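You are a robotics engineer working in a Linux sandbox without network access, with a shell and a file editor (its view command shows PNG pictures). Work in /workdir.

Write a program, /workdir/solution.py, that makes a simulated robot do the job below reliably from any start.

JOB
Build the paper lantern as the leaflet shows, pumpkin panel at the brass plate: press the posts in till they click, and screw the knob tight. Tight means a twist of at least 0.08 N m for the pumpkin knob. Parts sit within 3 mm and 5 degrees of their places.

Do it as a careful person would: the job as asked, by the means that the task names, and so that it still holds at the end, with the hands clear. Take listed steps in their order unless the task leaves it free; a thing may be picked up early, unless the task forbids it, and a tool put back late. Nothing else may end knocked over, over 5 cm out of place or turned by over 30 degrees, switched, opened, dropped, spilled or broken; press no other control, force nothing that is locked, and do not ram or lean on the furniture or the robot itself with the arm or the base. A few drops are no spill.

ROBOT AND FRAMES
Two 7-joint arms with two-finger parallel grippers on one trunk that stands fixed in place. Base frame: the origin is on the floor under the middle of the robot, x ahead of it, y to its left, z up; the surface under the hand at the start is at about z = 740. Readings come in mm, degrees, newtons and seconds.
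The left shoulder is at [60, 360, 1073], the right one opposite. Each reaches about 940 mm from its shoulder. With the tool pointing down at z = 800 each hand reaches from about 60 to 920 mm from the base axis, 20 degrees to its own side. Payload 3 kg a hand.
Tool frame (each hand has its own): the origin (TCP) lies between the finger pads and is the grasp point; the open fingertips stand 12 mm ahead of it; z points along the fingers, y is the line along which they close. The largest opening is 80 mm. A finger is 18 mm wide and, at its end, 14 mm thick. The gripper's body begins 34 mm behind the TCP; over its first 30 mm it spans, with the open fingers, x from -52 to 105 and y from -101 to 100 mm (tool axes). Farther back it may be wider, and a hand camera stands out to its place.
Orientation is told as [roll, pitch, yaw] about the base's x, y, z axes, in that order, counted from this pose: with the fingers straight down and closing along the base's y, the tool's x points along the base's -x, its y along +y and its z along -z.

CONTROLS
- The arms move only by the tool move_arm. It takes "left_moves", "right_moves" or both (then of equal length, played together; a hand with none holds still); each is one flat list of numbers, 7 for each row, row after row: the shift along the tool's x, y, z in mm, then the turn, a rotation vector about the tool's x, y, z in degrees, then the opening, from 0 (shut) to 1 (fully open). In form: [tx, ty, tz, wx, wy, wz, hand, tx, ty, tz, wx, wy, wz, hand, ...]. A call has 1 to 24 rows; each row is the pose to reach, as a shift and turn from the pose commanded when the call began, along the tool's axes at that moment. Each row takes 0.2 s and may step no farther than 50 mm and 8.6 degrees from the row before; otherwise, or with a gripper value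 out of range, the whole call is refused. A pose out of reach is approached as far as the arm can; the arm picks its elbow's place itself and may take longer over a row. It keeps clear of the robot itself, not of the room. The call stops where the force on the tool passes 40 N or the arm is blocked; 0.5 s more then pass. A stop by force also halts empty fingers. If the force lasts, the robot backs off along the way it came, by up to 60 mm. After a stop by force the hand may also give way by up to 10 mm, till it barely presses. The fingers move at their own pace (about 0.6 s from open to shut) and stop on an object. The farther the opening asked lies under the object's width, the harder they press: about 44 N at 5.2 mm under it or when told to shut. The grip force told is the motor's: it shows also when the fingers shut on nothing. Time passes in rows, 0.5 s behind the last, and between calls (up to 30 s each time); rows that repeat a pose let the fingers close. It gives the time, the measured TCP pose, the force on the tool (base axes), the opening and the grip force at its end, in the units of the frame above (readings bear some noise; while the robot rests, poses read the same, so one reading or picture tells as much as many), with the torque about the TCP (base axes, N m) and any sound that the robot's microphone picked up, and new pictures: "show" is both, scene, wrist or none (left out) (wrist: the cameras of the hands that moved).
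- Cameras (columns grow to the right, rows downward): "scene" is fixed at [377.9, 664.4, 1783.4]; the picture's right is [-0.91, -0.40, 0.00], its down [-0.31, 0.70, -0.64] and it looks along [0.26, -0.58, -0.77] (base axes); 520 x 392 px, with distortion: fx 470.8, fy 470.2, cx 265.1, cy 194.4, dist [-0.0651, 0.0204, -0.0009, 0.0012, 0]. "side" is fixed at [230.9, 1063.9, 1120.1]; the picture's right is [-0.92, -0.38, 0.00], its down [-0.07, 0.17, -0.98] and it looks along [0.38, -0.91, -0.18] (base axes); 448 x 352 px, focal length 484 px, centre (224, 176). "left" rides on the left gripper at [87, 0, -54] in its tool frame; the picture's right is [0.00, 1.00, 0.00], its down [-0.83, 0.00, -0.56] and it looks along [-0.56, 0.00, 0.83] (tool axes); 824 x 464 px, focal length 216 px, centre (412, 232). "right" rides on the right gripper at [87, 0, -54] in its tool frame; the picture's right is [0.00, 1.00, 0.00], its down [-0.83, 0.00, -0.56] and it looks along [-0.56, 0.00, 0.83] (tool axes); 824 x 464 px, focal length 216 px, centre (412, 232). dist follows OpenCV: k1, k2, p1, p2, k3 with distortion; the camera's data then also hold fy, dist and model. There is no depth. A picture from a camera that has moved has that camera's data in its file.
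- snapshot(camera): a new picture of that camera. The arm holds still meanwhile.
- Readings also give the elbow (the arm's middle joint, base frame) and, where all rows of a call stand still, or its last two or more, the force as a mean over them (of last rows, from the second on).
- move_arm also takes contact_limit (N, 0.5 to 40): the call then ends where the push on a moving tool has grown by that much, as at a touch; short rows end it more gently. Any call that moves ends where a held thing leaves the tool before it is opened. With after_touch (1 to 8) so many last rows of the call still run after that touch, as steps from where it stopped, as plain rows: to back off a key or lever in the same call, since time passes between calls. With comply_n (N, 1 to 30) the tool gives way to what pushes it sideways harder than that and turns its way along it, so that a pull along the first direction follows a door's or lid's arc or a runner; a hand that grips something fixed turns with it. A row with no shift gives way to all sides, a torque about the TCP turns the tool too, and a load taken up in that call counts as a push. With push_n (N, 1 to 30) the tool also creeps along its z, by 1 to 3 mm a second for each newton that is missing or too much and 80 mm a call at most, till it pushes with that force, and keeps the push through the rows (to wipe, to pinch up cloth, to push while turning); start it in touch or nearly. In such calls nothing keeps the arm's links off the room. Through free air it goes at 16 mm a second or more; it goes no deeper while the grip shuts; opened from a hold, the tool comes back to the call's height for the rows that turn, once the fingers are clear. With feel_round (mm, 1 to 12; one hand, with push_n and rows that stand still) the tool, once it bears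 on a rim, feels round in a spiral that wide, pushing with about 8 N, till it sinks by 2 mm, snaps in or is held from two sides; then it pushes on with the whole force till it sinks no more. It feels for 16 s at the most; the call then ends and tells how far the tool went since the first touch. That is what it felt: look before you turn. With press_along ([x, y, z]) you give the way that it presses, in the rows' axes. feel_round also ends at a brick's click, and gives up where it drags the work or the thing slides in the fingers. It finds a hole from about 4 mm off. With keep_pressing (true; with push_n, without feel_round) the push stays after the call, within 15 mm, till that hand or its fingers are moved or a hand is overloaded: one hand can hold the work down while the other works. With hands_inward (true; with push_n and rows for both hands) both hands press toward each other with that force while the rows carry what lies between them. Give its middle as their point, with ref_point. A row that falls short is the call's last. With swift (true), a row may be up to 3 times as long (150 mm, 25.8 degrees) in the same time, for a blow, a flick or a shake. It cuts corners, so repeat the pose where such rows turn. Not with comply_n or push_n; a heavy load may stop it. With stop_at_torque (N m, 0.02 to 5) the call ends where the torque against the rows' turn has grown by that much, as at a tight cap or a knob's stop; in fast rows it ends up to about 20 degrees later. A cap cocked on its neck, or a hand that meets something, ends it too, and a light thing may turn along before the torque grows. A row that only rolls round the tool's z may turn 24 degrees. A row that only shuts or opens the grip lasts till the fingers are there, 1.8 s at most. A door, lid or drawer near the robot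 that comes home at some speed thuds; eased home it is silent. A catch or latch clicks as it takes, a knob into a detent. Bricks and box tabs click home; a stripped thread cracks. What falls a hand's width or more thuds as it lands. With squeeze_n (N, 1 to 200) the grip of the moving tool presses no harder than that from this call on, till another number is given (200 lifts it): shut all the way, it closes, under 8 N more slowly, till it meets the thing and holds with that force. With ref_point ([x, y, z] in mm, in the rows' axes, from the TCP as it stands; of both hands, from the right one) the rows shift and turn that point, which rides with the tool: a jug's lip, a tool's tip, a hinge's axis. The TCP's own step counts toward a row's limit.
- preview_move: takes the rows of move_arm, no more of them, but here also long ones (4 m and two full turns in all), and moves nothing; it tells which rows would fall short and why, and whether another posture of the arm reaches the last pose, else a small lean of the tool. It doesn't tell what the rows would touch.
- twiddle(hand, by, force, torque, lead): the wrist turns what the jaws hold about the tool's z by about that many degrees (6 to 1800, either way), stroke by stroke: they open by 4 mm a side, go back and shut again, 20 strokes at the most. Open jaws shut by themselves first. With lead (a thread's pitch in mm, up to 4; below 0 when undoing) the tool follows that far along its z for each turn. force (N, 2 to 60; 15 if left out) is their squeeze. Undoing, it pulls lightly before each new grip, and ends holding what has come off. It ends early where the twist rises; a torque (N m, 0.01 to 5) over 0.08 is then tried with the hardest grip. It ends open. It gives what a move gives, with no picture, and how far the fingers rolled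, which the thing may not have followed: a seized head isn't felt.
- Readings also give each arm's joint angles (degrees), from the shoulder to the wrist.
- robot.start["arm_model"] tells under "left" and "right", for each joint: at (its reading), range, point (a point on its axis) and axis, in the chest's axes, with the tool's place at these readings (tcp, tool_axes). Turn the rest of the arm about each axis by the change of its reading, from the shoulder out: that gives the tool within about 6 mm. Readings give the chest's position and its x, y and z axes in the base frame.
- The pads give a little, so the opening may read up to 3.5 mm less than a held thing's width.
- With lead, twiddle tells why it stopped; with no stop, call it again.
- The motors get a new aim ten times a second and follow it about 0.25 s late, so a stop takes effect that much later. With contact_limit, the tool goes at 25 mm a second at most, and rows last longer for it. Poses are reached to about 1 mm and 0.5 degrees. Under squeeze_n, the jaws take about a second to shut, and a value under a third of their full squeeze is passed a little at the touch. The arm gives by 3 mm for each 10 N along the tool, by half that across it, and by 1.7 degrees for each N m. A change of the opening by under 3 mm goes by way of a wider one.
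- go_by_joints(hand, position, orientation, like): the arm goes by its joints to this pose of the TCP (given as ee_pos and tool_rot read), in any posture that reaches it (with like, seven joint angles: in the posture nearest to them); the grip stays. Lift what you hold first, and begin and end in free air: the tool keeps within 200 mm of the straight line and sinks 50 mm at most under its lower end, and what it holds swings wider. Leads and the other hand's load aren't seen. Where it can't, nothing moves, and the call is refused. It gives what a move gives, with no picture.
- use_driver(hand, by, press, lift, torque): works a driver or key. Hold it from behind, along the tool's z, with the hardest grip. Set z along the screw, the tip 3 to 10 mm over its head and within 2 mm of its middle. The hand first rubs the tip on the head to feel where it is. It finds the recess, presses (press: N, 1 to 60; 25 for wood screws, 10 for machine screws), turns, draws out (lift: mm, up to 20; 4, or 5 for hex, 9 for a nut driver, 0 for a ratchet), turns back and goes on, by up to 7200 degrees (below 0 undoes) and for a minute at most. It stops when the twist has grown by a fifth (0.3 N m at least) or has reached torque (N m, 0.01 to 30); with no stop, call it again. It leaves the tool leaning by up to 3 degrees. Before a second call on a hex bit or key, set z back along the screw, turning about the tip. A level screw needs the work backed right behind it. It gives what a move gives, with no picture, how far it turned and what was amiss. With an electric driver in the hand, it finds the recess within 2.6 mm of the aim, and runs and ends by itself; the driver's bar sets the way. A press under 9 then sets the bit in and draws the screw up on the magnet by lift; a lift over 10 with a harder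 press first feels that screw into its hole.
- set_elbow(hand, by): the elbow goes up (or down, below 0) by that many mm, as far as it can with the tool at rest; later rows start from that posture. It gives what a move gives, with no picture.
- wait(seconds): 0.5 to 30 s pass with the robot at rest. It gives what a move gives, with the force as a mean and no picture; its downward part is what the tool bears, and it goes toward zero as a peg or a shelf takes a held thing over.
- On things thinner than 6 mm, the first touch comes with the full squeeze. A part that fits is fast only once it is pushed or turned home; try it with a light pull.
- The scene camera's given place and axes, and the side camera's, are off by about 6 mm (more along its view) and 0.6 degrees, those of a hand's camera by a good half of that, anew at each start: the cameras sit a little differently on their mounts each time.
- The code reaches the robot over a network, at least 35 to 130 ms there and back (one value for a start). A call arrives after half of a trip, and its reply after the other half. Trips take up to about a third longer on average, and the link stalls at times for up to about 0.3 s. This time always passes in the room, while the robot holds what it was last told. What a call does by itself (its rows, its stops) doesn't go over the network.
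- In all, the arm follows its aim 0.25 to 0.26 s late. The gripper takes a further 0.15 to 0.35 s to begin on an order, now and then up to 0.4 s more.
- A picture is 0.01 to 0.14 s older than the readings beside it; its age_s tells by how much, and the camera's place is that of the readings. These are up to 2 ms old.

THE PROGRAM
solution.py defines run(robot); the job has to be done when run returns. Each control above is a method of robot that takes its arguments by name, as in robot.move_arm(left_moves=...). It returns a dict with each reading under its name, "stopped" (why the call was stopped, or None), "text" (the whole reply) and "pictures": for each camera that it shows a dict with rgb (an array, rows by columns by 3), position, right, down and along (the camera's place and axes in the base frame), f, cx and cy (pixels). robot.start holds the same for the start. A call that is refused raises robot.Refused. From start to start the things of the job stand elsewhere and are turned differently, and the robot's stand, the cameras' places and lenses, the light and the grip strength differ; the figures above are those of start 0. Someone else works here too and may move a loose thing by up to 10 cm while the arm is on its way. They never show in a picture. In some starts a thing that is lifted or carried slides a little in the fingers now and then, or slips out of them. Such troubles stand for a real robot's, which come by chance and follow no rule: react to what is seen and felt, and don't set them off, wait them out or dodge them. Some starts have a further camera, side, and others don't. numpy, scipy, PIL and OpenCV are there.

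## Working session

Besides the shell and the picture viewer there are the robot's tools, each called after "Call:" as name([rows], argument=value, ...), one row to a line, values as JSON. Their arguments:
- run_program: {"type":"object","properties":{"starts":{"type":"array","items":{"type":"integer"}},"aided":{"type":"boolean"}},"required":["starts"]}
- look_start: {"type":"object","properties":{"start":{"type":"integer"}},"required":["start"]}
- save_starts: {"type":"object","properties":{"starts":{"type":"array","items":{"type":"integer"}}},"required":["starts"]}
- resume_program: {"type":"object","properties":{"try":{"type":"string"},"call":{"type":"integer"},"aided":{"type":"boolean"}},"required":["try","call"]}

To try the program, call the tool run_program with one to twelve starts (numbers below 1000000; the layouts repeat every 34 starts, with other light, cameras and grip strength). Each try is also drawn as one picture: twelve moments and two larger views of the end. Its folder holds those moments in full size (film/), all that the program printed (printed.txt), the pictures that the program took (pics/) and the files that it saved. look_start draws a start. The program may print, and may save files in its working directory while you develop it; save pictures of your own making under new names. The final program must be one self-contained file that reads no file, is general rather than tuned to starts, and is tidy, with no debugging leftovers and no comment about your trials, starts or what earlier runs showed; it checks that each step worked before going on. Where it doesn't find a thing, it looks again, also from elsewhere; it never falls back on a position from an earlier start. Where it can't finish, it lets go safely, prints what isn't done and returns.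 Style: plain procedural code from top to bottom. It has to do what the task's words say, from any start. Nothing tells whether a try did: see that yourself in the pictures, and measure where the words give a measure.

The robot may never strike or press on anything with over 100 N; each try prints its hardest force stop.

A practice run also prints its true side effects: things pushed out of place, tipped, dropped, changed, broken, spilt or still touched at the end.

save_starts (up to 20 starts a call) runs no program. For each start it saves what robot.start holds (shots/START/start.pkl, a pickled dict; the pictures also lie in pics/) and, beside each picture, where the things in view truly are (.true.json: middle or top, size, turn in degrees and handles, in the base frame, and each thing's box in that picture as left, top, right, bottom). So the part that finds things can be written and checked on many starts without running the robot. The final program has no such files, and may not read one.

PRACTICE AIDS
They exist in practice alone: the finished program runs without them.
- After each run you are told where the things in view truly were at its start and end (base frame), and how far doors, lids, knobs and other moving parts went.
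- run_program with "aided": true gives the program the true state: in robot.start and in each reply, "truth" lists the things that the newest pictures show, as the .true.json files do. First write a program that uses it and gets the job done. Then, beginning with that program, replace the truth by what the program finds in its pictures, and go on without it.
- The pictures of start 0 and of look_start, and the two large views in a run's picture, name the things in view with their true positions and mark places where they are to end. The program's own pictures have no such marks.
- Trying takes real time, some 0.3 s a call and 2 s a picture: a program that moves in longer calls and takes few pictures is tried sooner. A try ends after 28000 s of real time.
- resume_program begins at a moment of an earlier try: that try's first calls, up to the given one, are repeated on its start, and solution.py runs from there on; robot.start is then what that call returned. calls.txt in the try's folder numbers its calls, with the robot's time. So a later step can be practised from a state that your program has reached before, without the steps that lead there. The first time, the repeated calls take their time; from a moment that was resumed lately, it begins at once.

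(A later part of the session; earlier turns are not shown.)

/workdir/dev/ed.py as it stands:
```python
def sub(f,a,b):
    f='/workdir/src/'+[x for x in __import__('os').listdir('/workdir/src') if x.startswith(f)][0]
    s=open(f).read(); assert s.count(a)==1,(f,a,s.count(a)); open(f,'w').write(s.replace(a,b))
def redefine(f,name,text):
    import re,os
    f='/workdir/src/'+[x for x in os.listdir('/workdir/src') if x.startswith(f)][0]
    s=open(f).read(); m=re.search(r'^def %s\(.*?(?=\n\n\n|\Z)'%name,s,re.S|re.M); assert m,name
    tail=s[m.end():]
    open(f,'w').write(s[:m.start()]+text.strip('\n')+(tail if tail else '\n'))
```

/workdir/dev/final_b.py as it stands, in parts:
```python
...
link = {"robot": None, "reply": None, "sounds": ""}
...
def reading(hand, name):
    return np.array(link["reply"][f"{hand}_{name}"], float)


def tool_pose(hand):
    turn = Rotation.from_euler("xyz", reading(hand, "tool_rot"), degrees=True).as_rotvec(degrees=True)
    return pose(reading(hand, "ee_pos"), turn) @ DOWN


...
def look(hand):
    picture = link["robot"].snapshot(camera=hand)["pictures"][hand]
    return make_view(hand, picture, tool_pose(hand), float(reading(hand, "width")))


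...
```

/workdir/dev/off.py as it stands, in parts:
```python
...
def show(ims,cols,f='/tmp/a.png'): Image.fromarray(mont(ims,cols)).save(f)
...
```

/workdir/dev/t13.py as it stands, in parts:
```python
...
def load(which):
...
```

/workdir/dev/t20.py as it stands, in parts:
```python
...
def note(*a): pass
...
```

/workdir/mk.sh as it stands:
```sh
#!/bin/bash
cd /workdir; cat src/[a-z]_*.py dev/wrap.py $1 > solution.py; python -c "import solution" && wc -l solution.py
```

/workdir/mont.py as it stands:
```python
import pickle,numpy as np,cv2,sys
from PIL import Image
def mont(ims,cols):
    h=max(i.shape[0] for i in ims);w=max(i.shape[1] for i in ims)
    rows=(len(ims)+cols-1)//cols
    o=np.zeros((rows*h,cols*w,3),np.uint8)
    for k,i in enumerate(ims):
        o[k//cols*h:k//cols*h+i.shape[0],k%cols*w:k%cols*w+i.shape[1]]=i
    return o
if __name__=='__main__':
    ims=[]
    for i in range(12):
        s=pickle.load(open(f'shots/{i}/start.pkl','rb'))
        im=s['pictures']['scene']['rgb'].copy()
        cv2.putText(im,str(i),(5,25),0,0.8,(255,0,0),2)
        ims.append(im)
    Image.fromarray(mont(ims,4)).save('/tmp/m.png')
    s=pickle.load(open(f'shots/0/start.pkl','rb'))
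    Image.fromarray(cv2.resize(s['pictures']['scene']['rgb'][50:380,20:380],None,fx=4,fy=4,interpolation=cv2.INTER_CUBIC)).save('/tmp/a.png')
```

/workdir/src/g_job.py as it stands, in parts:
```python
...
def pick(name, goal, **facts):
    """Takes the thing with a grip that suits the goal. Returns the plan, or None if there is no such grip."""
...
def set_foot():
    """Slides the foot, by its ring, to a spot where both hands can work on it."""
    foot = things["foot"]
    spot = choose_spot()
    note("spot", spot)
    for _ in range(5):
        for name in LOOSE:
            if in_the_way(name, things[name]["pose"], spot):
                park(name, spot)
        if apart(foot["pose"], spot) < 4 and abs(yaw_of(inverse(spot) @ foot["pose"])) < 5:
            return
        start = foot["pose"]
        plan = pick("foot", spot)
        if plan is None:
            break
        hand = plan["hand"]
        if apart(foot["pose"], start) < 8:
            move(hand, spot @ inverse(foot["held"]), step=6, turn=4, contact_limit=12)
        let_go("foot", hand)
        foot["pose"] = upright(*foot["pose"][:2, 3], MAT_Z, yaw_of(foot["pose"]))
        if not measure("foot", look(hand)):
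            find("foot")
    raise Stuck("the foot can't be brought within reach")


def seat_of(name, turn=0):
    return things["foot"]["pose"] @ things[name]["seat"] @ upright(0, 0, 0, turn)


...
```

Call:
run_program(starts=[5013,5014,5015,5016,5017,5018,5019,5020,5021,5022,5023,5024])

```text
start 5013: the program ran to its end; ended at 752 s after 492 calls; force stops 0; side effects: none; picture: runs/030_start5013/film.png
truly, at the start (base frame, mm): battery tea light middle [550.0, -363.0, 762.0], turned -170.0 degrees; pumpkin lantern panel middle [795.0, 115.0, 800.0], turned -90.0 degrees; bat lantern panel middle [795.0, -355.0, 800.0], turned -90.0 degrees; leaf lantern panel middle [795.0, 245.0, 800.0], turned -90.0 degrees; acorn lantern panel middle [795.0, -225.0, 800.0], turned -90.0 degrees; lantern roof middle [691.0, -348.0, 771.0], turned 97.0 degrees; corner post middle [640.0, 285.0, 812.0], turned -90.0 degrees; corner post middle [640.0, 223.0, 812.0], turned -90.0 degrees; corner post middle [640.0, 161.0, 812.0], turned -90.0 degrees; corner post middle [640.0, 99.0, 812.0], turned -90.0 degrees; pumpkin knob middle [697.0, -177.0, 760.0], turned 104.0 degrees
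truly, at the end (base frame, mm): battery tea light middle [704.0, -34.0, 780.0], turned -174.0 degrees; pumpkin lantern panel middle [657.0, -31.0, 816.0], turned -93.0 degrees; bat lantern panel middle [702.0, -81.0, 816.0], turned -3.0 degrees; leaf lantern panel middle [751.0, -37.0, 816.0], turned 87.0 degrees; acorn lantern panel middle [707.0, 13.0, 816.0], turned 177.0 degrees; lantern roof middle [704.0, -34.0, 897.0], turned 86.0 degrees; corner post middle [660.0, 16.0, 816.0], turned -93.0 degrees; corner post middle [655.0, -78.0, 816.0], turned -93.0 degrees; corner post middle [754.0, 11.0, 816.0], turned -93.0 degrees; corner post middle [748.0, -83.0, 816.0], turned -94.0 degrees; pumpkin knob middle [704.0, -34.0, 928.0], turned -164.0 degrees
The roof has slipped out of the fingers.
The roof has slipped out of the fingers.
The knob holds a twist of 0.20 N m.
The lantern is built.

start 5014: the program ran to its end; ended at 787 s after 473 calls; force stops 0; side effects: none; picture: runs/030_start5014/film.png
truly, at the start (base frame, mm): battery tea light middle [613.0, 36.0, 764.0], turned 60.0 degrees; pumpkin lantern panel middle [845.0, 165.0, 800.0], turned -90.0 degrees; bat lantern panel middle [845.0, -305.0, 800.0], turned -90.0 degrees; leaf lantern panel middle [845.0, 295.0, 800.0], turned -90.0 degrees; acorn lantern panel middle [845.0, -175.0, 800.0], turned -90.0 degrees; lantern roof middle [737.0, -309.0, 771.0], turned -153.0 degrees; corner post middle [690.0, 335.0, 812.0], turned -90.0 degrees; corner post middle [690.0, 273.0, 812.0], turned -90.0 degrees; corner post middle [690.0, 211.0, 812.0], turned -90.0 degrees; corner post middle [690.0, 149.0, 812.0], turned -90.0 degrees; pumpkin knob middle [764.0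, -111.0, 760.0], turned -20.0 degrees; lantern foot middle [790.0, -5.0, 757.0], turned -90.0 degrees; lantern project board middle [760.0, -5.0, 754.0], turned -90.0 degrees
truly, at the end (base frame, mm): battery tea light middle [724.0, 10.0, 780.0], turned 45.0 degrees; pumpkin lantern panel middle [676.0, 12.0, 816.0], turned -91.0 degrees; bat lantern panel middle [721.0, -37.0, 816.0], turned -1.0 degrees; leaf lantern panel middle [770.0, 8.0, 816.0], turned 89.0 degrees; acorn lantern panel middle [724.0, 57.0, 816.0], turned 178.0 degrees; lantern roof middle [723.0, 10.0, 897.0], turned 177.0 degrees; corner post middle [677.0, 58.0, 816.0], turned -91.0 degrees; corner post middle [675.0, -36.0, 816.0], turned -91.0 degrees; corner post middle [771.0, 56.0, 816.0], turned -91.0 degrees; corner post middle [769.0, -38.0, 816.0], turned 88.0 degrees; pumpkin knob middle [723.0, 10.0, 928.0], turned 45.0 degrees
The tea light has slid in the fingers.
The bat panel has slid in the fingers.
The knob holds a twist of 0.30 N m.
The lantern is built.

start 5015: the program ran to its end; ended at 760 s after 470 calls; force stops 0; side effects: none; picture: runs/030_start5015/film.png
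truly, at the start (base frame, mm): battery tea light middle [643.0, -104.0, 764.0], turned -88.0 degrees; pumpkin lantern panel middle [795.0, 115.0, 800.0], turned -90.0 degrees; bat lantern panel middle [795.0, -355.0, 800.0], turned -90.0 degrees; leaf lantern panel middle [795.0, 245.0, 800.0], turned -90.0 degrees; acorn lantern panel middle [795.0, -225.0, 800.0], turned -90.0 degrees; lantern roof middle [622.0, -420.0, 771.0], turned -65.0 degrees; corner post middle [640.0, 285.0, 812.0], turned -90.0 degrees; corner post middle [640.0, 223.0, 812.0], turned -90.0 degrees; corner post middle [640.0, 161.0, 812.0], turned -90.0 degrees; corner post middle [640.0, 99.0, 812.0], turned -90.0 degrees; pumpkin knob middle [693.0, -186.0, 760.0], turned -105.0 degrees; lantern project board middle [710.0, -55.0, 754.0], turned -90.0 degrees; lantern foot middle [740.0, -55.0, 757.0], turned -90.0 degrees
truly, at the end (base frame, mm): battery tea light middle [698.0, -36.0, 780.0], turned -88.0 degrees; pumpkin lantern panel middle [652.0, -36.0, 816.0], turned -90.0 degrees; bat lantern panel middle [699.0, -83.0, 816.0], turned 0.0 degrees; leaf lantern panel middle [746.0, -36.0, 816.0], turned 90.0 degrees; acorn lantern panel middle [699.0, 11.0, 816.0], turned -180.0 degrees; lantern roof middle [699.0, -35.0, 897.0], turned -91.0 degrees; corner post middle [651.0, 11.0, 816.0], turned -90.0 degrees; corner post middle [652.0, -83.0, 816.0], turned -90.0 degrees; corner post middle [745.0, 11.0, 816.0], turned -90.0 degrees; corner post middle [746.0, -83.0, 816.0], turned -90.0 degrees; pumpkin knob middle [699.0, -35.0, 928.0], turned -28.0 degrees
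The knob holds a twist of 0.23 N m.
The lantern is built.

start 5016: the program ran to its end; ended at 726 s after 445 calls; force stops 0; side effects: none; picture: runs/030_start5016/film.png
truly, at the start (base frame, mm): battery tea light middle [577.0, -49.0, 764.0], turned 151.0 degrees; pumpkin lantern panel middle [795.0, 65.0, 800.0], turned -90.0 degrees; bat lantern panel middle [795.0, -405.0, 800.0], turned -90.0 degrees; leaf lantern panel middle [795.0, 195.0, 800.0], turned -90.0 degrees; acorn lantern panel middle [795.0, -275.0, 800.0], turned -90.0 degrees; lantern roof middle [672.0, -415.0, 771.0], turned -38.0 degrees; corner post middle [640.0, 235.0, 812.0], turned -90.0 degrees; corner post middle [640.0, 173.0, 812.0], turned -90.0 degrees; corner post middle [640.0, 111.0, 812.0], turned -90.0 degrees; corner post middle [640.0, 49.0, 812.0], turned -90.0 degrees; pumpkin knob middle [696.0, -275.0, 760.0], turned -112.0 degrees; lantern foot middle [740.0, -105.0, 757.0], turned -90.0 degrees; lantern project board middle [710.0, -105.0, 754.0], turned -90.0 degrees
truly, at the end (base frame, mm): battery tea light middle [682.0, -70.0, 780.0], turned 168.0 degrees; pumpkin lantern panel middle [635.0, -69.0, 816.0], turned -91.0 degrees; bat lantern panel middle [681.0, -117.0, 816.0], turned -1.0 degrees; leaf lantern panel middle [729.0, -70.0, 816.0], turned 88.0 degrees; acorn lantern panel middle [684.0, -23.0, 816.0], turned 179.0 degrees; lantern roof middle [683.0, -69.0, 897.0], turned -3.0 degrees; corner post middle [637.0, -21.0, 816.0], turned -91.0 degrees; corner post middle [635.0, -115.0, 816.0], turned -92.0 degrees; corner post middle [731.0, -24.0, 816.0], turned -91.0 degrees; corner post middle [729.0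, -118.0, 816.0], turned -91.0 degrees; pumpkin knob middle [683.0, -69.0, 928.0], turned 44.0 degrees
The tea light has slid in the fingers.
The leaf panel has slid in the fingers.
The knob holds a twist of 0.27 N m.
The lantern is built.

start 5017: the program ran to its end; ended at 689 s after 423 calls; force stops 0; side effects: none; picture: runs/030_start5017/film.png
truly, at the start (base frame, mm): battery tea light middle [539.0, 150.0, 759.0], turned 42.0 degrees; pumpkin lantern panel middle [795.0, 165.0, 800.0], turned -90.0 degrees; bat lantern panel middle [795.0, -305.0, 800.0], turned -90.0 degrees; leaf lantern panel middle [795.0, 295.0, 800.0], turned -90.0 degrees; acorn lantern panel middle [795.0, -175.0, 800.0], turned -90.0 degrees; lantern roof middle [653.0, -319.0, 771.0], turned 26.0 degrees; corner post middle [640.0, 335.0, 812.0], turned -90.0 degrees; corner post middle [640.0, 273.0, 812.0], turned -90.0 degrees; corner post middle [640.0, 211.0, 812.0], turned -90.0 degrees; corner post middle [640.0, 149.0, 812.0], turned -90.0 degrees; pumpkin knob middle [756.0, -118.0, 760.0], turned 164.0 degrees; lantern foot middle [740.0, -5.0, 757.0], turned -90.0 degrees; lantern project board middle [710.0, -5.0, 754.0], turned -90.0 degrees
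truly, at the end (base frame, mm): battery tea light middle [721.0, 11.0, 780.0], turned 42.0 degrees; pumpkin lantern panel middle [674.0, 11.0, 816.0], turned -90.0 degrees; bat lantern panel middle [722.0, -36.0, 816.0], turned 0.0 degrees; leaf lantern panel middle [768.0, 10.0, 816.0], turned 90.0 degrees; acorn lantern panel middle [723.0, 58.0, 816.0], turned -180.0 degrees; lantern roof middle [722.0, 11.0, 897.0], turned -1.0 degrees; corner post middle [675.0, 58.0, 816.0], turned -90.0 degrees; corner post middle [675.0, -36.0, 816.0], turned -91.0 degrees; corner post middle [769.0, 58.0, 816.0], turned -90.0 degrees; corner post middle [769.0, -36.0, 816.0], turned -90.0 degrees; pumpkin knob middle [722.0, 11.0, 928.0], turned -114.0 degrees
The knob holds a twist of 0.27 N m.
The lantern is built.

start 5018: the program ran to its end; ended at 863 s after 529 calls; force stops 0; side effects: none; picture: runs/030_start5018/film.png
truly, at the start (base frame, mm): battery tea light middle [588.0, -189.0, 764.0], turned -179.0 degrees; pumpkin lantern panel middle [795.0, 165.0, 800.0], turned -90.0 degrees; bat lantern panel middle [795.0, -305.0, 800.0], turned -90.0 degrees; leaf lantern panel middle [795.0, 295.0, 800.0], turned -90.0 degrees; acorn lantern panel middle [795.0, -175.0, 800.0], turned -90.0 degrees; lantern roof middle [655.0, -370.0, 771.0], turned 175.0 degrees; corner post middle [640.0, 335.0, 812.0], turned -90.0 degrees; corner post middle [640.0, 273.0, 812.0], turned -90.0 degrees; corner post middle [640.0, 211.0, 812.0], turned -90.0 degrees; corner post middle [640.0, 149.0, 812.0], turned -90.0 degrees; pumpkin knob middle [764.0, -260.0, 760.0], turned 178.0 degrees; lantern project board middle [710.0, -5.0, 754.0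], turned -90.0 degrees; lantern foot middle [740.0, -5.0, 757.0], turned -90.0 degrees
truly, at the end (base frame, mm): battery tea light middle [716.0, 1.0, 780.0], turned 177.0 degrees; pumpkin lantern panel middle [670.0, 3.0, 816.0], turned -94.0 degrees; bat lantern panel middle [714.0, -48.0, 816.0], turned -4.0 degrees; leaf lantern panel middle [764.0, -4.0, 816.0], turned 86.0 degrees; acorn lantern panel middle [720.0, 47.0, 816.0], turned 176.0 degrees; lantern roof middle [717.0, 0.0, 897.0], turned 175.0 degrees; corner post middle [673.0, 50.0, 816.0], turned -94.0 degrees; corner post middle [667.0, -44.0, 816.0], turned -94.0 degrees; corner post middle [767.0, 44.0, 816.0], turned 176.0 degrees; corner post middle [761.0, -50.0, 816.0], turned 86.0 degrees; pumpkin knob middle [717.0, 0.0, 928.0], turned -30.0 degrees
The post 2 has slipped out of the fingers.
The knob holds a twist of 0.20 N m.
The lantern is built.

start 5019: the program ran to its end; ended at 738 s after 470 calls; force stops 0; side effects: none; picture: runs/030_start5019/film.png
truly, at the start (base frame, mm): battery tea light middle [641.0, -47.0, 764.0], turned -167.0 degrees; pumpkin lantern panel middle [795.0, 115.0, 800.0], turned -90.0 degrees; bat lantern panel middle [795.0, -355.0, 800.0], turned -90.0 degrees; leaf lantern panel middle [795.0, 245.0, 800.0], turned -90.0 degrees; acorn lantern panel middle [795.0, -225.0, 800.0], turned -90.0 degrees; lantern roof middle [621.0, -431.0, 771.0], turned 7.0 degrees; corner post middle [640.0, 285.0, 812.0], turned -90.0 degrees; corner post middle [640.0, 223.0, 812.0], turned -90.0 degrees; corner post middle [640.0, 161.0, 812.0], turned -90.0 degrees; corner post middle [640.0, 99.0, 812.0], turned -90.0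 degrees; pumpkin knob middle [691.0, -250.0, 760.0], turned 162.0 degrees; lantern foot middle [740.0, -55.0, 757.0], turned -90.0 degrees; lantern project board middle [710.0, -55.0, 754.0], turned -90.0 degrees
truly, at the end (base frame, mm): battery tea light middle [697.0, -42.0, 780.0], turned -169.0 degrees; pumpkin lantern panel middle [650.0, -40.0, 816.0], turned -92.0 degrees; bat lantern panel middle [694.0, -89.0, 816.0], turned -2.0 degrees; leaf lantern panel middle [743.0, -44.0, 816.0], turned 88.0 degrees; acorn lantern panel middle [698.0, 5.0, 816.0], turned 178.0 degrees; lantern roof middle [696.0, -41.0, 897.0], turned -3.0 degrees; corner post middle [651.0, 7.0, 816.0], turned -92.0 degrees; corner post middle [648.0, -87.0, 816.0], turned -92.0 degrees; corner post middle [745.0, 4.0, 816.0], turned -92.0 degrees; corner post middle [742.0, -90.0, 816.0], turned -92.0 degrees; pumpkin knob middle [696.0, -41.0, 928.0], turned -44.0 degrees
The post 3 has missed its seat.
The tea light has missed its seat.
The leaf panel has missed its seat.
The knob holds a twist of 0.20 N m.
The lantern is built.

start 5020: the program ran to its end; ended at 669 s after 425 calls; force stops 0; side effects: none; picture: runs/030_start5020/film.png
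truly, at the start (base frame, mm): battery tea light middle [858.0, -475.0, 764.0], turned -123.0 degrees; pumpkin lantern panel middle [795.0, 65.0, 800.0], turned -90.0 degrees; bat lantern panel middle [795.0, -405.0, 800.0], turned -90.0 degrees; leaf lantern panel middle [795.0, 195.0, 800.0], turned -90.0 degrees; acorn lantern panel middle [795.0, -275.0, 800.0], turned -90.0 degrees; lantern roof middle [664.0, -426.0, 771.0], turned 175.0 degrees; corner post middle [640.0, 235.0, 812.0], turned -90.0 degrees; corner post middle [640.0, 173.0, 812.0], turned -90.0 degrees; corner post middle [640.0, 111.0, 812.0], turned -90.0 degrees; corner post middle [640.0, 49.0, 812.0], turned -90.0 degrees; pumpkin knob middle [738.0, -292.0, 760.0], turned 171.0 degrees; lantern project board middle [710.0, -105.0, 754.0], turned -90.0 degrees; lantern foot middle [740.0, -105.0, 757.0], turned -90.0 degrees
truly, at the end (base frame, mm): battery tea light middle [684.0, -58.0, 780.0], turned -51.0 degrees; pumpkin lantern panel middle [637.0, -56.0, 816.0], turned -92.0 degrees; bat lantern panel middle [683.0, -104.0, 816.0], turned -2.0 degrees; leaf lantern panel middle [732.0, -59.0, 816.0], turned 88.0 degrees; acorn lantern panel middle [687.0, -10.0, 816.0], turned 178.0 degrees; lantern roof middle [685.0, -58.0, 897.0], turned 176.0 degrees; corner post middle [640.0, -9.0, 816.0], turned -92.0 degrees; corner post middle [636.0, -103.0, 816.0], turned -92.0 degrees; corner post middle [734.0, -13.0, 816.0], turned -93.0 degrees; corner post middle [730.0, -106.0, 816.0], turned -92.0 degrees; pumpkin knob middle [685.0, -58.0, 928.0], turned -44.0 degrees
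The knob holds a twist of 0.20 N m.
The lantern is built.

start 5021: the program ran to its end; ended at 678 s after 437 calls; force stops 0; side effects: none; picture: runs/030_start5021/film.png
truly, at the start (base frame, mm): battery tea light middle [857.0, -277.0, 764.0], turned 180.0 degrees; pumpkin lantern panel middle [795.0, 165.0, 800.0], turned -90.0 degrees; bat lantern panel middle [795.0, -305.0, 800.0], turned -90.0 degrees; leaf lantern panel middle [795.0, 295.0, 800.0], turned -90.0 degrees; acorn lantern panel middle [795.0, -175.0, 800.0], turned -90.0 degrees; lantern roof middle [686.0, -279.0, 771.0], turned 165.0 degrees; corner post middle [640.0, 335.0, 812.0], turned -90.0 degrees; corner post middle [640.0, 273.0, 812.0], turned -90.0 degrees; corner post middle [640.0, 211.0, 812.0], turned -90.0 degrees; corner post middle [640.0, 149.0, 812.0], turned -90.0 degrees; pumpkin knob middle [665.0, -149.0, 760.0], turned 17.0 degrees; lantern project board middle [710.0, -5.0, 754.0], turned -90.0 degrees; lantern foot middle [740.0, -5.0, 757.0], turned -90.0 degrees
truly, at the end (base frame, mm): battery tea light middle [719.0, 1.0, 780.0], turned -15.0 degrees; pumpkin lantern panel middle [672.0, 2.0, 816.0], turned -91.0 degrees; bat lantern panel middle [717.0, -45.0, 816.0], turned -1.0 degrees; leaf lantern panel middle [765.0, 0.0, 816.0], turned 89.0 degrees; acorn lantern panel middle [720.0, 48.0, 816.0], turned 179.0 degrees; lantern roof middle [718.0, 1.0, 897.0], turned 178.0 degrees; corner post middle [673.0, 49.0, 816.0], turned -91.0 degrees; corner post middle [671.0, -45.0, 816.0], turned -91.0 degrees; corner post middle [767.0, 47.0, 816.0], turned -90.0 degrees; corner post middle [765.0, -47.0, 816.0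], turned -91.0 degrees; pumpkin knob middle [718.0, 1.0, 928.0], turned 129.0 degrees
The post 1 has missed its seat.
The knob holds a twist of 0.28 N m.
The lantern is built.

start 5022: the program ran to its end; ended at 687 s after 426 calls; force stops 0; side effects: none; picture: runs/030_start5022/film.png
truly, at the start (base frame, mm): battery tea light middle [733.0, -150.0, 764.0], turned 86.0 degrees; pumpkin lantern panel middle [795.0, 165.0, 800.0], turned -90.0 degrees; bat lantern panel middle [795.0, -305.0, 800.0], turned -90.0 degrees; leaf lantern panel middle [795.0, 295.0, 800.0], turned -90.0 degrees; acorn lantern panel middle [795.0, -175.0, 800.0], turned -90.0 degrees; lantern roof middle [627.0, -334.0, 771.0], turned 103.0 degrees; corner post middle [640.0, 335.0, 812.0], turned -90.0 degrees; corner post middle [640.0, 273.0, 812.0], turned -90.0 degrees; corner post middle [640.0, 211.0, 812.0], turned -90.0 degrees; corner post middle [640.0, 149.0, 812.0], turned -90.0 degrees; pumpkin knob middle [737.0, -258.0, 760.0], turned -133.0 degrees; lantern project board middle [710.0, -5.0, 754.0], turned -90.0 degrees; lantern foot middle [740.0, -5.0, 757.0], turned -90.0 degrees
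truly, at the end (base frame, mm): battery tea light middle [723.0, 9.0, 780.0], turned 60.0 degrees; pumpkin lantern panel middle [677.0, 13.0, 816.0], turned -96.0 degrees; bat lantern panel middle [717.0, -38.0, 816.0], turned -6.0 degrees; leaf lantern panel middle [769.0, 2.0, 816.0], turned 84.0 degrees; acorn lantern panel middle [728.0, 54.0, 816.0], turned 174.0 degrees; lantern roof middle [723.0, 8.0, 897.0], turned 83.0 degrees; corner post middle [682.0, 60.0, 816.0], turned -96.0 degrees; corner post middle [671.0, -34.0, 816.0], turned -96.0 degrees; corner post middle [775.0, 49.0, 816.0], turned -96.0 degrees; corner post middle [765.0, -44.0, 816.0], turned -96.0 degrees; pumpkin knob middle [723.0, 8.0, 928.0], turned 18.0 degrees
The knob holds a twist of 0.25 N m.
The lantern is built.

start 5023: the program ran to its end; ended at 657 s after 421 calls; force stops 0; side effects: none; picture: runs/030_start5023/film.png
truly, at the start (base frame, mm): battery tea light middle [602.0, -168.0, 763.0], turned 53.0 degrees; pumpkin lantern panel middle [845.0, 115.0, 800.0], turned -90.0 degrees; bat lantern panel middle [845.0, -355.0, 800.0], turned -90.0 degrees; leaf lantern panel middle [845.0, 245.0, 800.0], turned -90.0 degrees; acorn lantern panel middle [845.0, -225.0, 800.0], turned -90.0 degrees; lantern roof middle [694.0, -427.0, 771.0], turned -61.0 degrees; corner post middle [690.0, 285.0, 812.0], turned -90.0 degrees; corner post middle [690.0, 223.0, 812.0], turned -90.0 degrees; corner post middle [690.0, 161.0, 812.0], turned -90.0 degrees; corner post middle [690.0, 99.0, 812.0], turned -90.0 degrees; pumpkin knob middle [797.0, -258.0, 760.0], turned -46.0 degrees
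truly, at the end (base frame, mm): battery tea light middle [711.0, -14.0, 780.0], turned 48.0 degrees; pumpkin lantern panel middle [663.0, -12.0, 816.0], turned -93.0 degrees; bat lantern panel middle [708.0, -61.0, 816.0], turned -3.0 degrees; leaf lantern panel middle [757.0, -17.0, 816.0], turned 87.0 degrees; acorn lantern panel middle [714.0, 32.0, 816.0], turned 177.0 degrees; lantern roof middle [711.0, -14.0, 897.0], turned -95.0 degrees; corner post middle [666.0, 35.0, 816.0], turned -93.0 degrees; corner post middle [661.0, -58.0, 816.0], turned -93.0 degrees; corner post middle [760.0, 30.0, 816.0], turned -93.0 degrees; corner post middle [755.0, -64.0, 816.0], turned -93.0 degrees; pumpkin knob middle [711.0, -14.0, 928.0], turned 107.0 degrees
The knob holds a twist of 0.22 N m.
The lantern is built.

start 5024: the program ran to its end; ended at 941 s after 610 calls; force stops 0; side effects: none; picture: runs/030_start5024/film.png
truly, at the start (base frame, mm): battery tea light middle [625.0, -6.0, 764.0], turned 62.0 degrees; pumpkin lantern panel middle [845.0, 115.0, 800.0], turned -90.0 degrees; bat lantern panel middle [845.0, -355.0, 800.0], turned -90.0 degrees; leaf lantern panel middle [845.0, 245.0, 800.0], turned -90.0 degrees; acorn lantern panel middle [845.0, -225.0, 800.0], turned -90.0 degrees; lantern roof middle [651.0, -407.0, 771.0], turned -167.0 degrees; corner post middle [690.0, 285.0, 812.0], turned -90.0 degrees; corner post middle [690.0, 223.0, 812.0], turned -90.0 degrees; corner post middle [690.0, 161.0, 812.0], turned -90.0 degrees; corner post middle [690.0, 99.0, 812.0], turned -90.0 degrees; pumpkin knob middle [778.0, -287.0, 760.0], turned 138.0 degrees; lantern project board middle [760.0, -55.0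, 754.0], turned -90.0 degrees; lantern foot middle [790.0, -55.0, 757.0], turned -90.0 degrees
truly, at the end (base frame, mm): battery tea light middle [710.0, -13.0, 780.0], turned 61.0 degrees; pumpkin lantern panel middle [664.0, -13.0, 816.0], turned -91.0 degrees; bat lantern panel middle [711.0, -60.0, 816.0], turned -1.0 degrees; leaf lantern panel middle [758.0, -14.0, 816.0], turned 89.0 degrees; acorn lantern panel middle [711.0, 34.0, 816.0], turned 179.0 degrees; lantern roof middle [711.0, -14.0, 897.0], turned 179.0 degrees; corner post middle [664.0, 34.0, 816.0], turned -90.0 degrees; corner post middle [663.0, -60.0, 816.0], turned -91.0 degrees; corner post middle [758.0, 33.0, 816.0], turned -91.0 degrees; corner post middle [757.0, -61.0, 816.0], turned 179.0 degrees; pumpkin knob middle [711.0, -14.0, 928.0], turned -66.0 degrees
The post 1 has slipped out of the fingers.
The roof has slipped out of the fingers.
The roof has slipped out of the fingers.
The knob holds a twist of 0.21 N m.
The lantern is built.
```

```bash
cd /workdir; cat runs/030_start5013/pics/$(ls runs/030_start5013/pics | grep json | tail -1) | head -c 500; echo; python - <<'E'
import json,glob,numpy as np
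for s in (5013,5024):
    fs=sorted(glob.glob(f'/workdir/runs/030_start{s}/pics/*.json'))
    print(s,len(fs))
    print(' | '.join(f"{f.split('/')[-1][:-5]} {np.round(json.load(open(f))['position']).astype(int).tolist()}" for f in fs[-52:-12]))
E
```

```text
{"position": [618.9, -33.7, 1026.5], "right": [-0.0092, 1.0, -0.005], "down": [0.827, 0.0105, 0.5621], "along": [0.5621, 0.0011, -0.827], "f": 216.3, "cx": 412.0, "cy": 232.0, "age_s": 0.039}
5013 123
284_right [796, -441, 896] | 289_right [788, -80, 1063] | 292_right [787, -79, 1032] | 301_right [787, -30, 986] | 308_left [794, 202, 959] | 310_left [795, 202, 930] | 312_left [794, 200, 893] | 317_left [653, 53, 1059] | 319_left [651, 53, 1028] | 329_left [700, 54, 985] | 334_right [606, -358, 959] | 337_right [605, -356, 873] | 339_right [605, -356, 835] | 345_right [762, -470, 1065] | 348_right [476, -384, 1084] | 351_right [456, -184, 1084] | 358_left [764, 362, 1064] | 361_left [476, 274, 1084] | 364_left [455, 75, 1084] | 369_right [606, -356, 960] | 371_right [607, -357, 874] | 374_right [607, -358, 837] | 380_right [763, -470, 1067] | 383_right [477, -385, 1085] | 386_right [456, -184, 1084] | 391_left [762, 362, 1064] | 395_left [476, 274, 1084] | 398_left [454, 73, 1085] | 404_right [606, -358, 960] | 406_right [607, -357, 874] | 408_right [606, -358, 837] | 414_right [615, -32, 1010] | 416_right [613, -33, 980] | 422_right [613, -31, 1009] | 425_right [653, -249, 960] | 428_right [655, -251, 850] | 430_right [654, -251, 815] | 436_right [780, -67, 1035] | 438_right [779, -66, 1003] | 445_right [781, -67, 987]
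5024 156
408_left [342, 339, 1115] | 418_right [622, -11, 985] | 423_left [846, 227, 923] | 425_left [845, 226, 895] | 427_left [844, 226, 857] | 433_left [661, 97, 1023] | 435_left [661, 98, 991] | 444_left [708, 73, 984] | 450_right [568, -427, 961] | 452_right [567, -428, 874] | 454_right [566, -428, 837] | 461_right [809, -474, 1064] | 464_right [522, -385, 1085] | 467_right [502, -183, 1084] | 472_left [809, 361, 1064] | 476_left [523, 275, 1086] | 479_left [504, 75, 1084] | 485_right [571, -426, 961] | 487_right [570, -425, 874] | 489_right [571, -426, 836] | 496_right [810, -472, 1066] | 500_right [523, -387, 1086] | 503_right [502, -183, 1085] | 508_left [809, 360, 1065] | 511_left [522, 275, 1086] | 514_left [503, 75, 1084] | 520_right [566, -429, 960] | 522_right [566, -431, 873] | 524_right [566, -431, 835] | 530_right [621, -13, 1012] | 532_right [620, -12, 978] | 538_right [622, -13, 1005] | 541_right [689, -285, 959] | 544_right [691, -286, 850] | 548_right [667, -240, 961] | 551_right [665, -239, 851] | 554_right [664, -240, 815] | 560_right [789, -47, 1033] | 562_right [789, -46, 1002] | 568_right [789, -45, 988]
```

```bash
cd /workdir; for n in "roof" "tea light" "knob" "foot" "post [0-9]"; do echo -n "$n: "; grep -hE "closed $n " runs/019*/log.txt runs/020*/log.txt runs/028*/log.txt 2>/dev/null | sed -E "s/.*closed $n ([0-9.]+).*/\1/" | sort -n | uniq -c | awk '{printf "%s×%s ",$2,$1}'; echo; done; sed -n 336,348p runs/030_start5013/calls.txt | tr '\n' ';'; grep -n "" runs/030_start5013/calls.txt | sed -n 310,325p | tr '\n' ';'; cd dev; python - <<'E'
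from off import *
ims=[cv2.cvtColor(cv2.imread(f'/workdir/runs/030_start{s}/pics/{n}_right.png'),cv2.COLOR_BGR2RGB) for s,n in ((5013,339),(5013,374),(5013,408),(5013,414))]
show(ims,2)
E
```

```text
roof: 33.3×1 33.4×2 33.6×8 33.7×9 33.8×10 33.9×2 34.0×3 
tea light: 35.6×1 35.8×1 35.9×3 36.0×3 36.1×14 36.2×12 36.3×8 36.4×4 36.5×1 
knob: 26.9×1 27.1×3 27.2×2 27.3×4 27.4×3 27.5×6 27.6×4 27.7×3 27.8×2 27.9×3 28.0×3 28.1×2 
foot: 44.8×1 45.1×1 45.2×1 45.3×1 45.4×1 46.3×1 46.4×6 46.5×9 46.6×11 46.7×3 46.8×1 
post [0-9]: 17.4×7 17.5×12 17.6×20 17.7×40 17.8×29 17.9×26 18.0×12 
336 498.8 s move_arm;337 502.4 s move_arm;338 503.1 s move_arm;339 503.2 s snapshot;340 506.2 s move_arm;341 506.9 s move_arm;342 507.0 s snapshot;343 508.6 s move_arm;344 509.3 s move_arm;345 509.4 s snapshot;346 510.9 s move_arm;347 511.7 s move_arm;348 514.6 s move_arm;310:310 460.0 s move_arm;311:311 460.7 s move_arm;312:312 460.8 s snapshot;313:313 462.4 s move_arm;314:314 463.1 s move_arm;315:315 464.2 s go_by_joints;316:316 467.2 s move_arm;317:317 467.9 s move_arm;318:318 468.0 s snapshot;319:319 471.2 s move_arm;320:320 471.9 s move_arm;321:321 472.0 s snapshot;322:322 473.6 s move_arm;323:323 474.3 s move_arm;324:324 474.4 s snapshot;325:325 481.9 s move_arm;
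```

View /tmp/a.png

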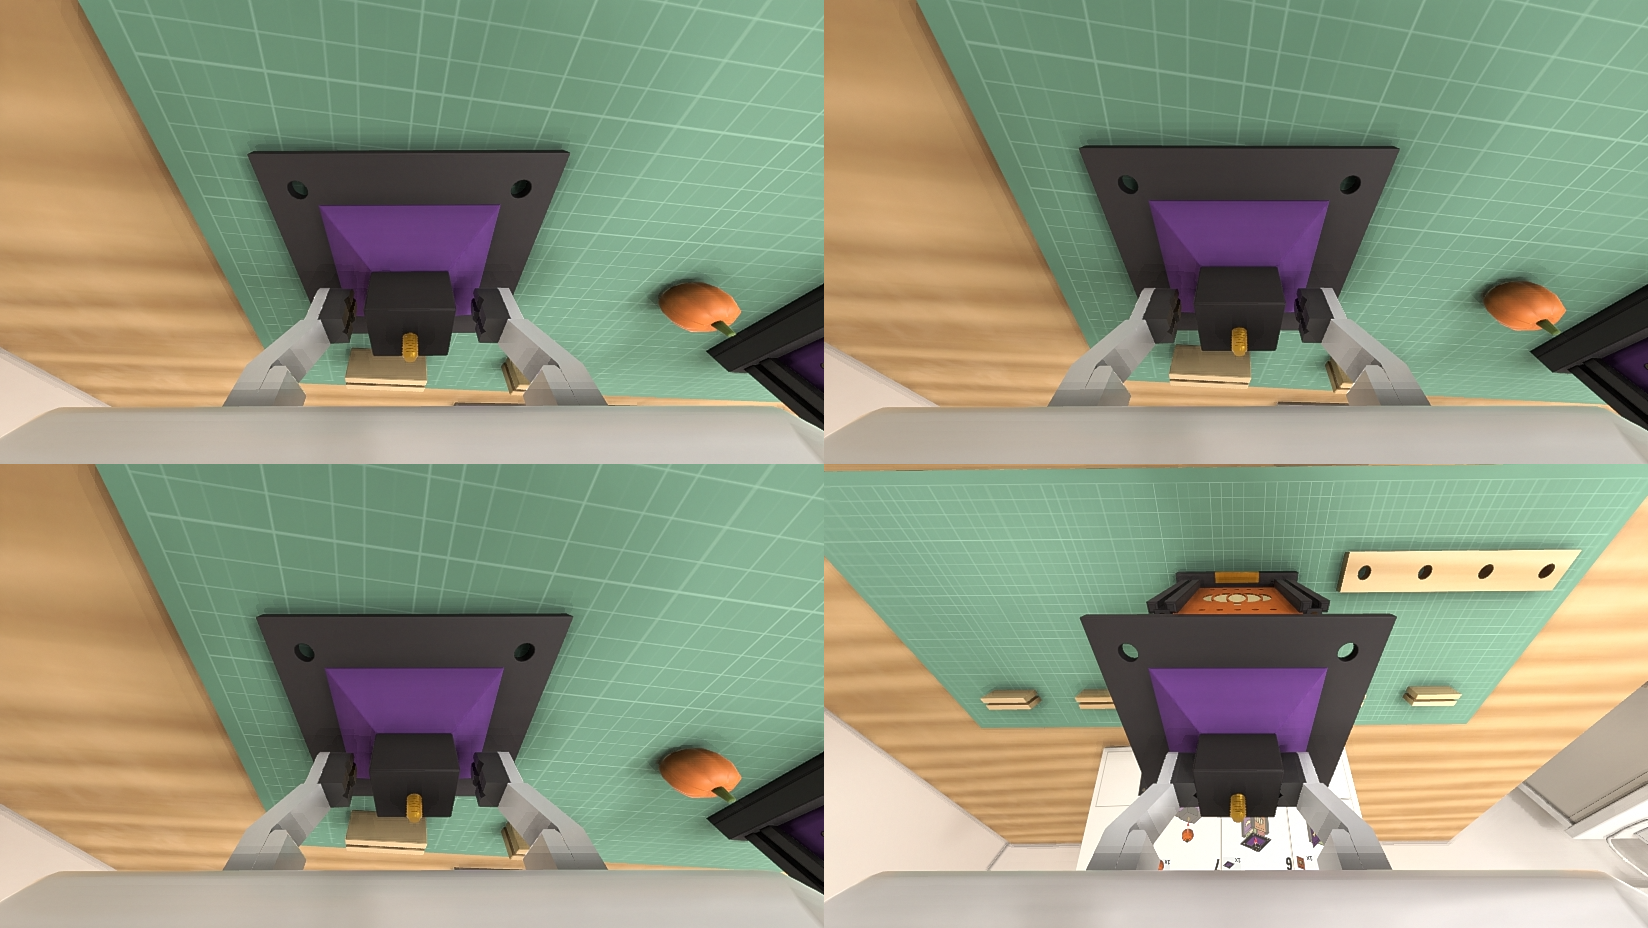

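```bash
cd /workdir; cat > dev/e16.py <<'E'

_lift0 = lift
def lift(name, hand):
    before = float(reading(hand, "width")), float(reading(hand, "finger_force"))
    ok = _lift0(name, hand)
    note("lifted", name, ok, before, float(reading(hand, "width")), float(reading(hand, "finger_force")), reading(hand, "ft_force"), tool_pose(hand), link["reply"]["stopped"])
    if not ok: look(hand)
    return ok
E
./mk.sh dev/e16.py
```

```text
1466 solution.py
```

Call:
run_program(starts=[5013,5024], aided=true)

```text
start 5013: the program ran to its end; ended at 681 s after 441 calls; force stops 0; side effects: none; picture: runs/031_start5013/film.png
truly, at the start (base frame, mm): battery tea light middle [550.0, -363.0, 762.0], turned -170.0 degrees; pumpkin lantern panel middle [795.0, 115.0, 800.0], turned -90.0 degrees; bat lantern panel middle [795.0, -355.0, 800.0], turned -90.0 degrees; leaf lantern panel middle [795.0, 245.0, 800.0], turned -90.0 degrees; acorn lantern panel middle [795.0, -225.0, 800.0], turned -90.0 degrees; lantern roof middle [691.0, -348.0, 771.0], turned 97.0 degrees; corner post middle [640.0, 285.0, 812.0], turned -90.0 degrees; corner post middle [640.0, 223.0, 812.0], turned -90.0 degrees; corner post middle [640.0, 161.0, 812.0], turned -90.0 degrees; corner post middle [640.0, 99.0, 812.0], turned -90.0 degrees; pumpkin knob middle [697.0, -177.0, 760.0], turned 104.0 degrees
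truly, at the end (base frame, mm): battery tea light middle [712.0, -24.0, 780.0], turned -173.0 degrees; pumpkin lantern panel middle [666.0, -22.0, 816.0], turned -92.0 degrees; bat lantern panel middle [711.0, -70.0, 816.0], turned -2.0 degrees; leaf lantern panel middle [760.0, -26.0, 816.0], turned 88.0 degrees; acorn lantern panel middle [715.0, 23.0, 816.0], turned 178.0 degrees; lantern roof middle [714.0, -24.0, 897.0], turned 87.0 degrees; corner post middle [668.0, 25.0, 816.0], turned -92.0 degrees; corner post middle [664.0, -69.0, 816.0], turned -92.0 degrees; corner post middle [762.0, 21.0, 816.0], turned -92.0 degrees; corner post middle [758.0, -73.0, 816.0], turned -92.0 degrees; pumpkin knob middle [714.0, -24.0, 928.0], turned -104.0 degrees
The post 4 has missed its seat.
The knob holds a twist of 0.19 N m.
The lantern is built.
c153 p42 MISS post 4; c171 p46 MOVED tea light; c327 p85 MOVED knob
real 1460 cpu 49 calls 441

start 5024: the program ran to its end; ended at 682 s after 438 calls; force stops 0; side effects: none; picture: runs/031_start5024/film.png
truly, at the start (base frame, mm): battery tea light middle [625.0, -6.0, 764.0], turned 62.0 degrees; pumpkin lantern panel middle [845.0, 115.0, 800.0], turned -90.0 degrees; bat lantern panel middle [845.0, -355.0, 800.0], turned -90.0 degrees; leaf lantern panel middle [845.0, 245.0, 800.0], turned -90.0 degrees; acorn lantern panel middle [845.0, -225.0, 800.0], turned -90.0 degrees; lantern roof middle [651.0, -407.0, 771.0], turned -167.0 degrees; corner post middle [690.0, 285.0, 812.0], turned -90.0 degrees; corner post middle [690.0, 223.0, 812.0], turned -90.0 degrees; corner post middle [690.0, 161.0, 812.0], turned -90.0 degrees; corner post middle [690.0, 99.0, 812.0], turned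 -90.0 degrees; pumpkin knob middle [778.0, -287.0, 760.0], turned 138.0 degrees; lantern project board middle [760.0, -55.0, 754.0], turned -90.0 degrees; lantern foot middle [790.0, -55.0, 757.0], turned -90.0 degrees
truly, at the end (base frame, mm): battery tea light middle [711.0, -14.0, 780.0], turned 62.0 degrees; pumpkin lantern panel middle [663.0, -15.0, 816.0], turned -90.0 degrees; bat lantern panel middle [710.0, -61.0, 816.0], turned 0.0 degrees; leaf lantern panel middle [757.0, -13.0, 816.0], turned 90.0 degrees; acorn lantern panel middle [710.0, 33.0, 816.0], turned -180.0 degrees; lantern roof middle [710.0, -14.0, 897.0], turned 179.0 degrees; corner post middle [663.0, 33.0, 816.0], turned -90.0 degrees; corner post middle [663.0, -61.0, 816.0], turned -90.0 degrees; corner post middle [757.0, 33.0, 816.0], turned -90.0 degrees; corner post middle [757.0, -61.0, 816.0], turned -90.0 degrees; pumpkin knob middle [710.0, -14.0, 928.0], turned -67.0 degrees
The knob holds a twist of 0.24 N m.
The lantern is built.

real 1468 cpu 51 calls 438
```

```bash
cd /workdir; cp dev/final_b.py solution.py; for s in 5013 5024; do echo == $s; grep -E "lifted roof|lifted .* False|LOST|closed roof|TRUE.*roof|>> .*(left the|thud|leaves)" runs/031_start$s/log.txt | cut -c1-230 | head -24; done
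```

```text
== 5013
      TRUE p0 lantern roof (691.0, -348.0, 771.0) 97.0 0
457s c309 p80 closed roof 33.6 <-1.3 -0.4 0.1|0.1 0.2 0.1>
459s c310 p80 lifted roof True [33.60 34.90] 33.60 34.80 [ 0.   1.6 -0.7] <689.9 -348.1 807.0|-10.5 179.6 0.3> None
      TRUE p81 lantern roof (708.0, -27.0, 947.0) 90.0 0
      TRUE p82 lantern roof (708.0, -27.0, 915.0) 90.0 0
      TRUE p83 lantern roof (708.0, -26.0, 897.0) 90.0 0
      TRUE p91 lantern roof (711.0, -26.0, 897.0) 89.0 0
      TRUE p95 lantern roof (712.0, -25.0, 897.0) 88.0 0
      TRUE p100 lantern roof (713.0, -24.0, 897.0) 88.0 0
== 5024
      TRUE p0 lantern roof (651.0, -407.0, 771.0) -167.0 0
474s c313 p83 closed roof 33.8 <0.6 -0.8 -0.1|-0.2 -0.2 -0.0>
475s c314 p83 lifted roof True [33.80 38.40] 33.80 37.90 [ 0.2  0.3 -0.4] <650.6 -406.4 807.6|20.7 -178.5 0.2> None
      TRUE p84 lantern roof (709.0, -14.0, 948.0) -180.0 0
      TRUE p85 lantern roof (710.0, -14.0, 916.0) -180.0 0
      TRUE p86 lantern roof (709.0, -14.0, 897.0) -180.0 0
      TRUE p92 lantern roof (709.0, -14.0, 897.0) 180.0 0
      TRUE p100 lantern roof (710.0, -15.0, 897.0) 180.0 0
```

```bash
cd /workdir; python - <<'E'
import glob
for s,targets in ((5013,(339,374,408)),(5024,(454,489,524))):
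    d=f'/workdir/runs/030_start{s}'
    calls=[l.split() for l in open(d+'/calls.txt')]
    snaps=[i for i,c in enumerate(calls) if c[3]=='snapshot']
    pics=sorted(int(f.split('/')[-1].split('_')[0]) for f in glob.glob(d+'/pics/*.json') if not f.split('/')[-1].startswith('000'))
    print(s,len(snaps),len(pics))
    for t in targets:
        i=snaps[pics.index(t)-(len(pics)-len(snaps))]
        print('  ',t,' '.join(f"{calls[k][3][:4]}:{float(calls[k][1])-float(calls[k-1][1]):.1f}" for k in range(i-1,i+8)))
E
cd dev; python - <<'E'
from off import *
ims=[cv2.cvtColor(cv2.imread(f'/workdir/runs/030_start{s}/pics/{n}_right.png'),cv2.COLOR_BGR2RGB) for s,n in ((5024,454),(5024,489),(5024,524),(5024,487))]
show(ims,2)
E
```

```text
5013 119 119
   339 move:2.3 snap:0.0 move:2.1 move:1.6 move:2.3 move:3.6 move:0.7 snap:0.1 move:3.0
   374 move:2.2 snap:0.1 move:2.2 move:1.6 move:2.1 move:3.6 move:0.7 snap:0.1 move:3.0
   408 move:2.2 snap:0.1 move:2.0 move:1.6 move:3.3 move:0.7 snap:0.1 move:1.0 snap:0.0
5024 152 152
   454 move:2.2 snap:0.1 move:2.2 move:1.6 move:2.1 move:2.1 move:2.8 move:0.7 snap:0.0
   489 move:2.2 snap:0.1 move:2.0 move:1.6 move:2.3 move:2.1 move:2.8 move:0.8 snap:0.0
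   524 move:2.2 snap:0.1 move:2.0 move:1.6 move:3.2 move:0.7 snap:0.0 move:1.2 snap:0.1
```

View /tmp/a.png

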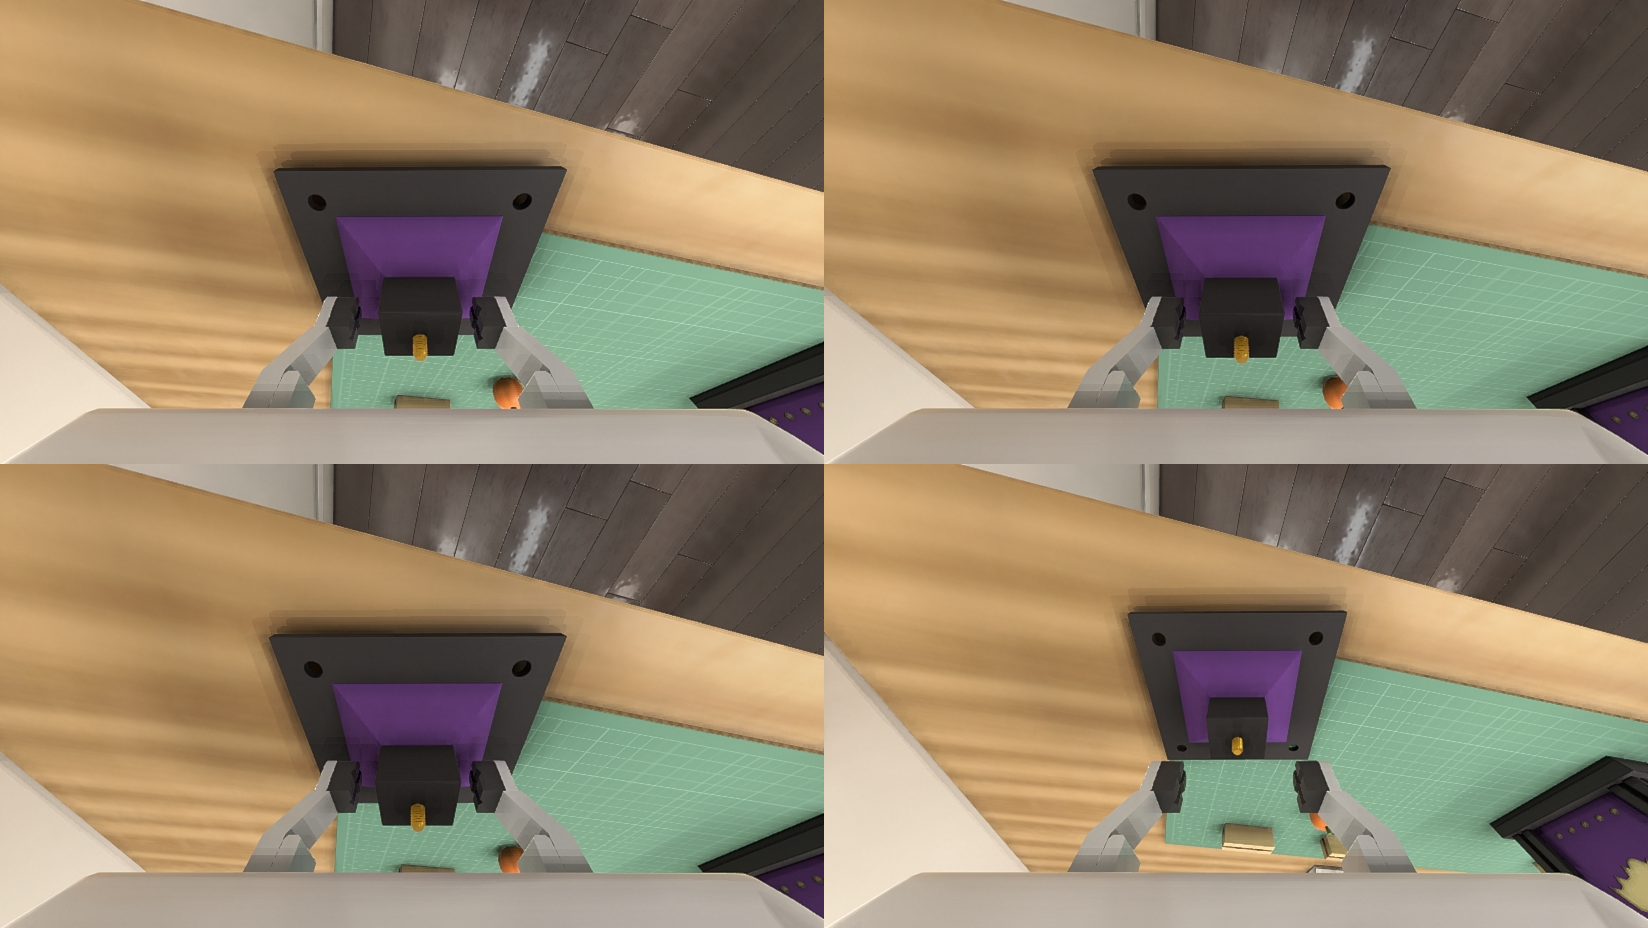

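```bash
cd /workdir; python - <<'E'
import sys; sys.path.insert(0,'dev')
from ed import *
sub('g','''    for _ in range(5):
        plan = pick(name, seat_of(name))
''','''    for _ in range(9):
        plan = pick(name, seat_of(name))
''')
E
./mk.sh dev/e16.py
```

```text
1466 solution.py
```

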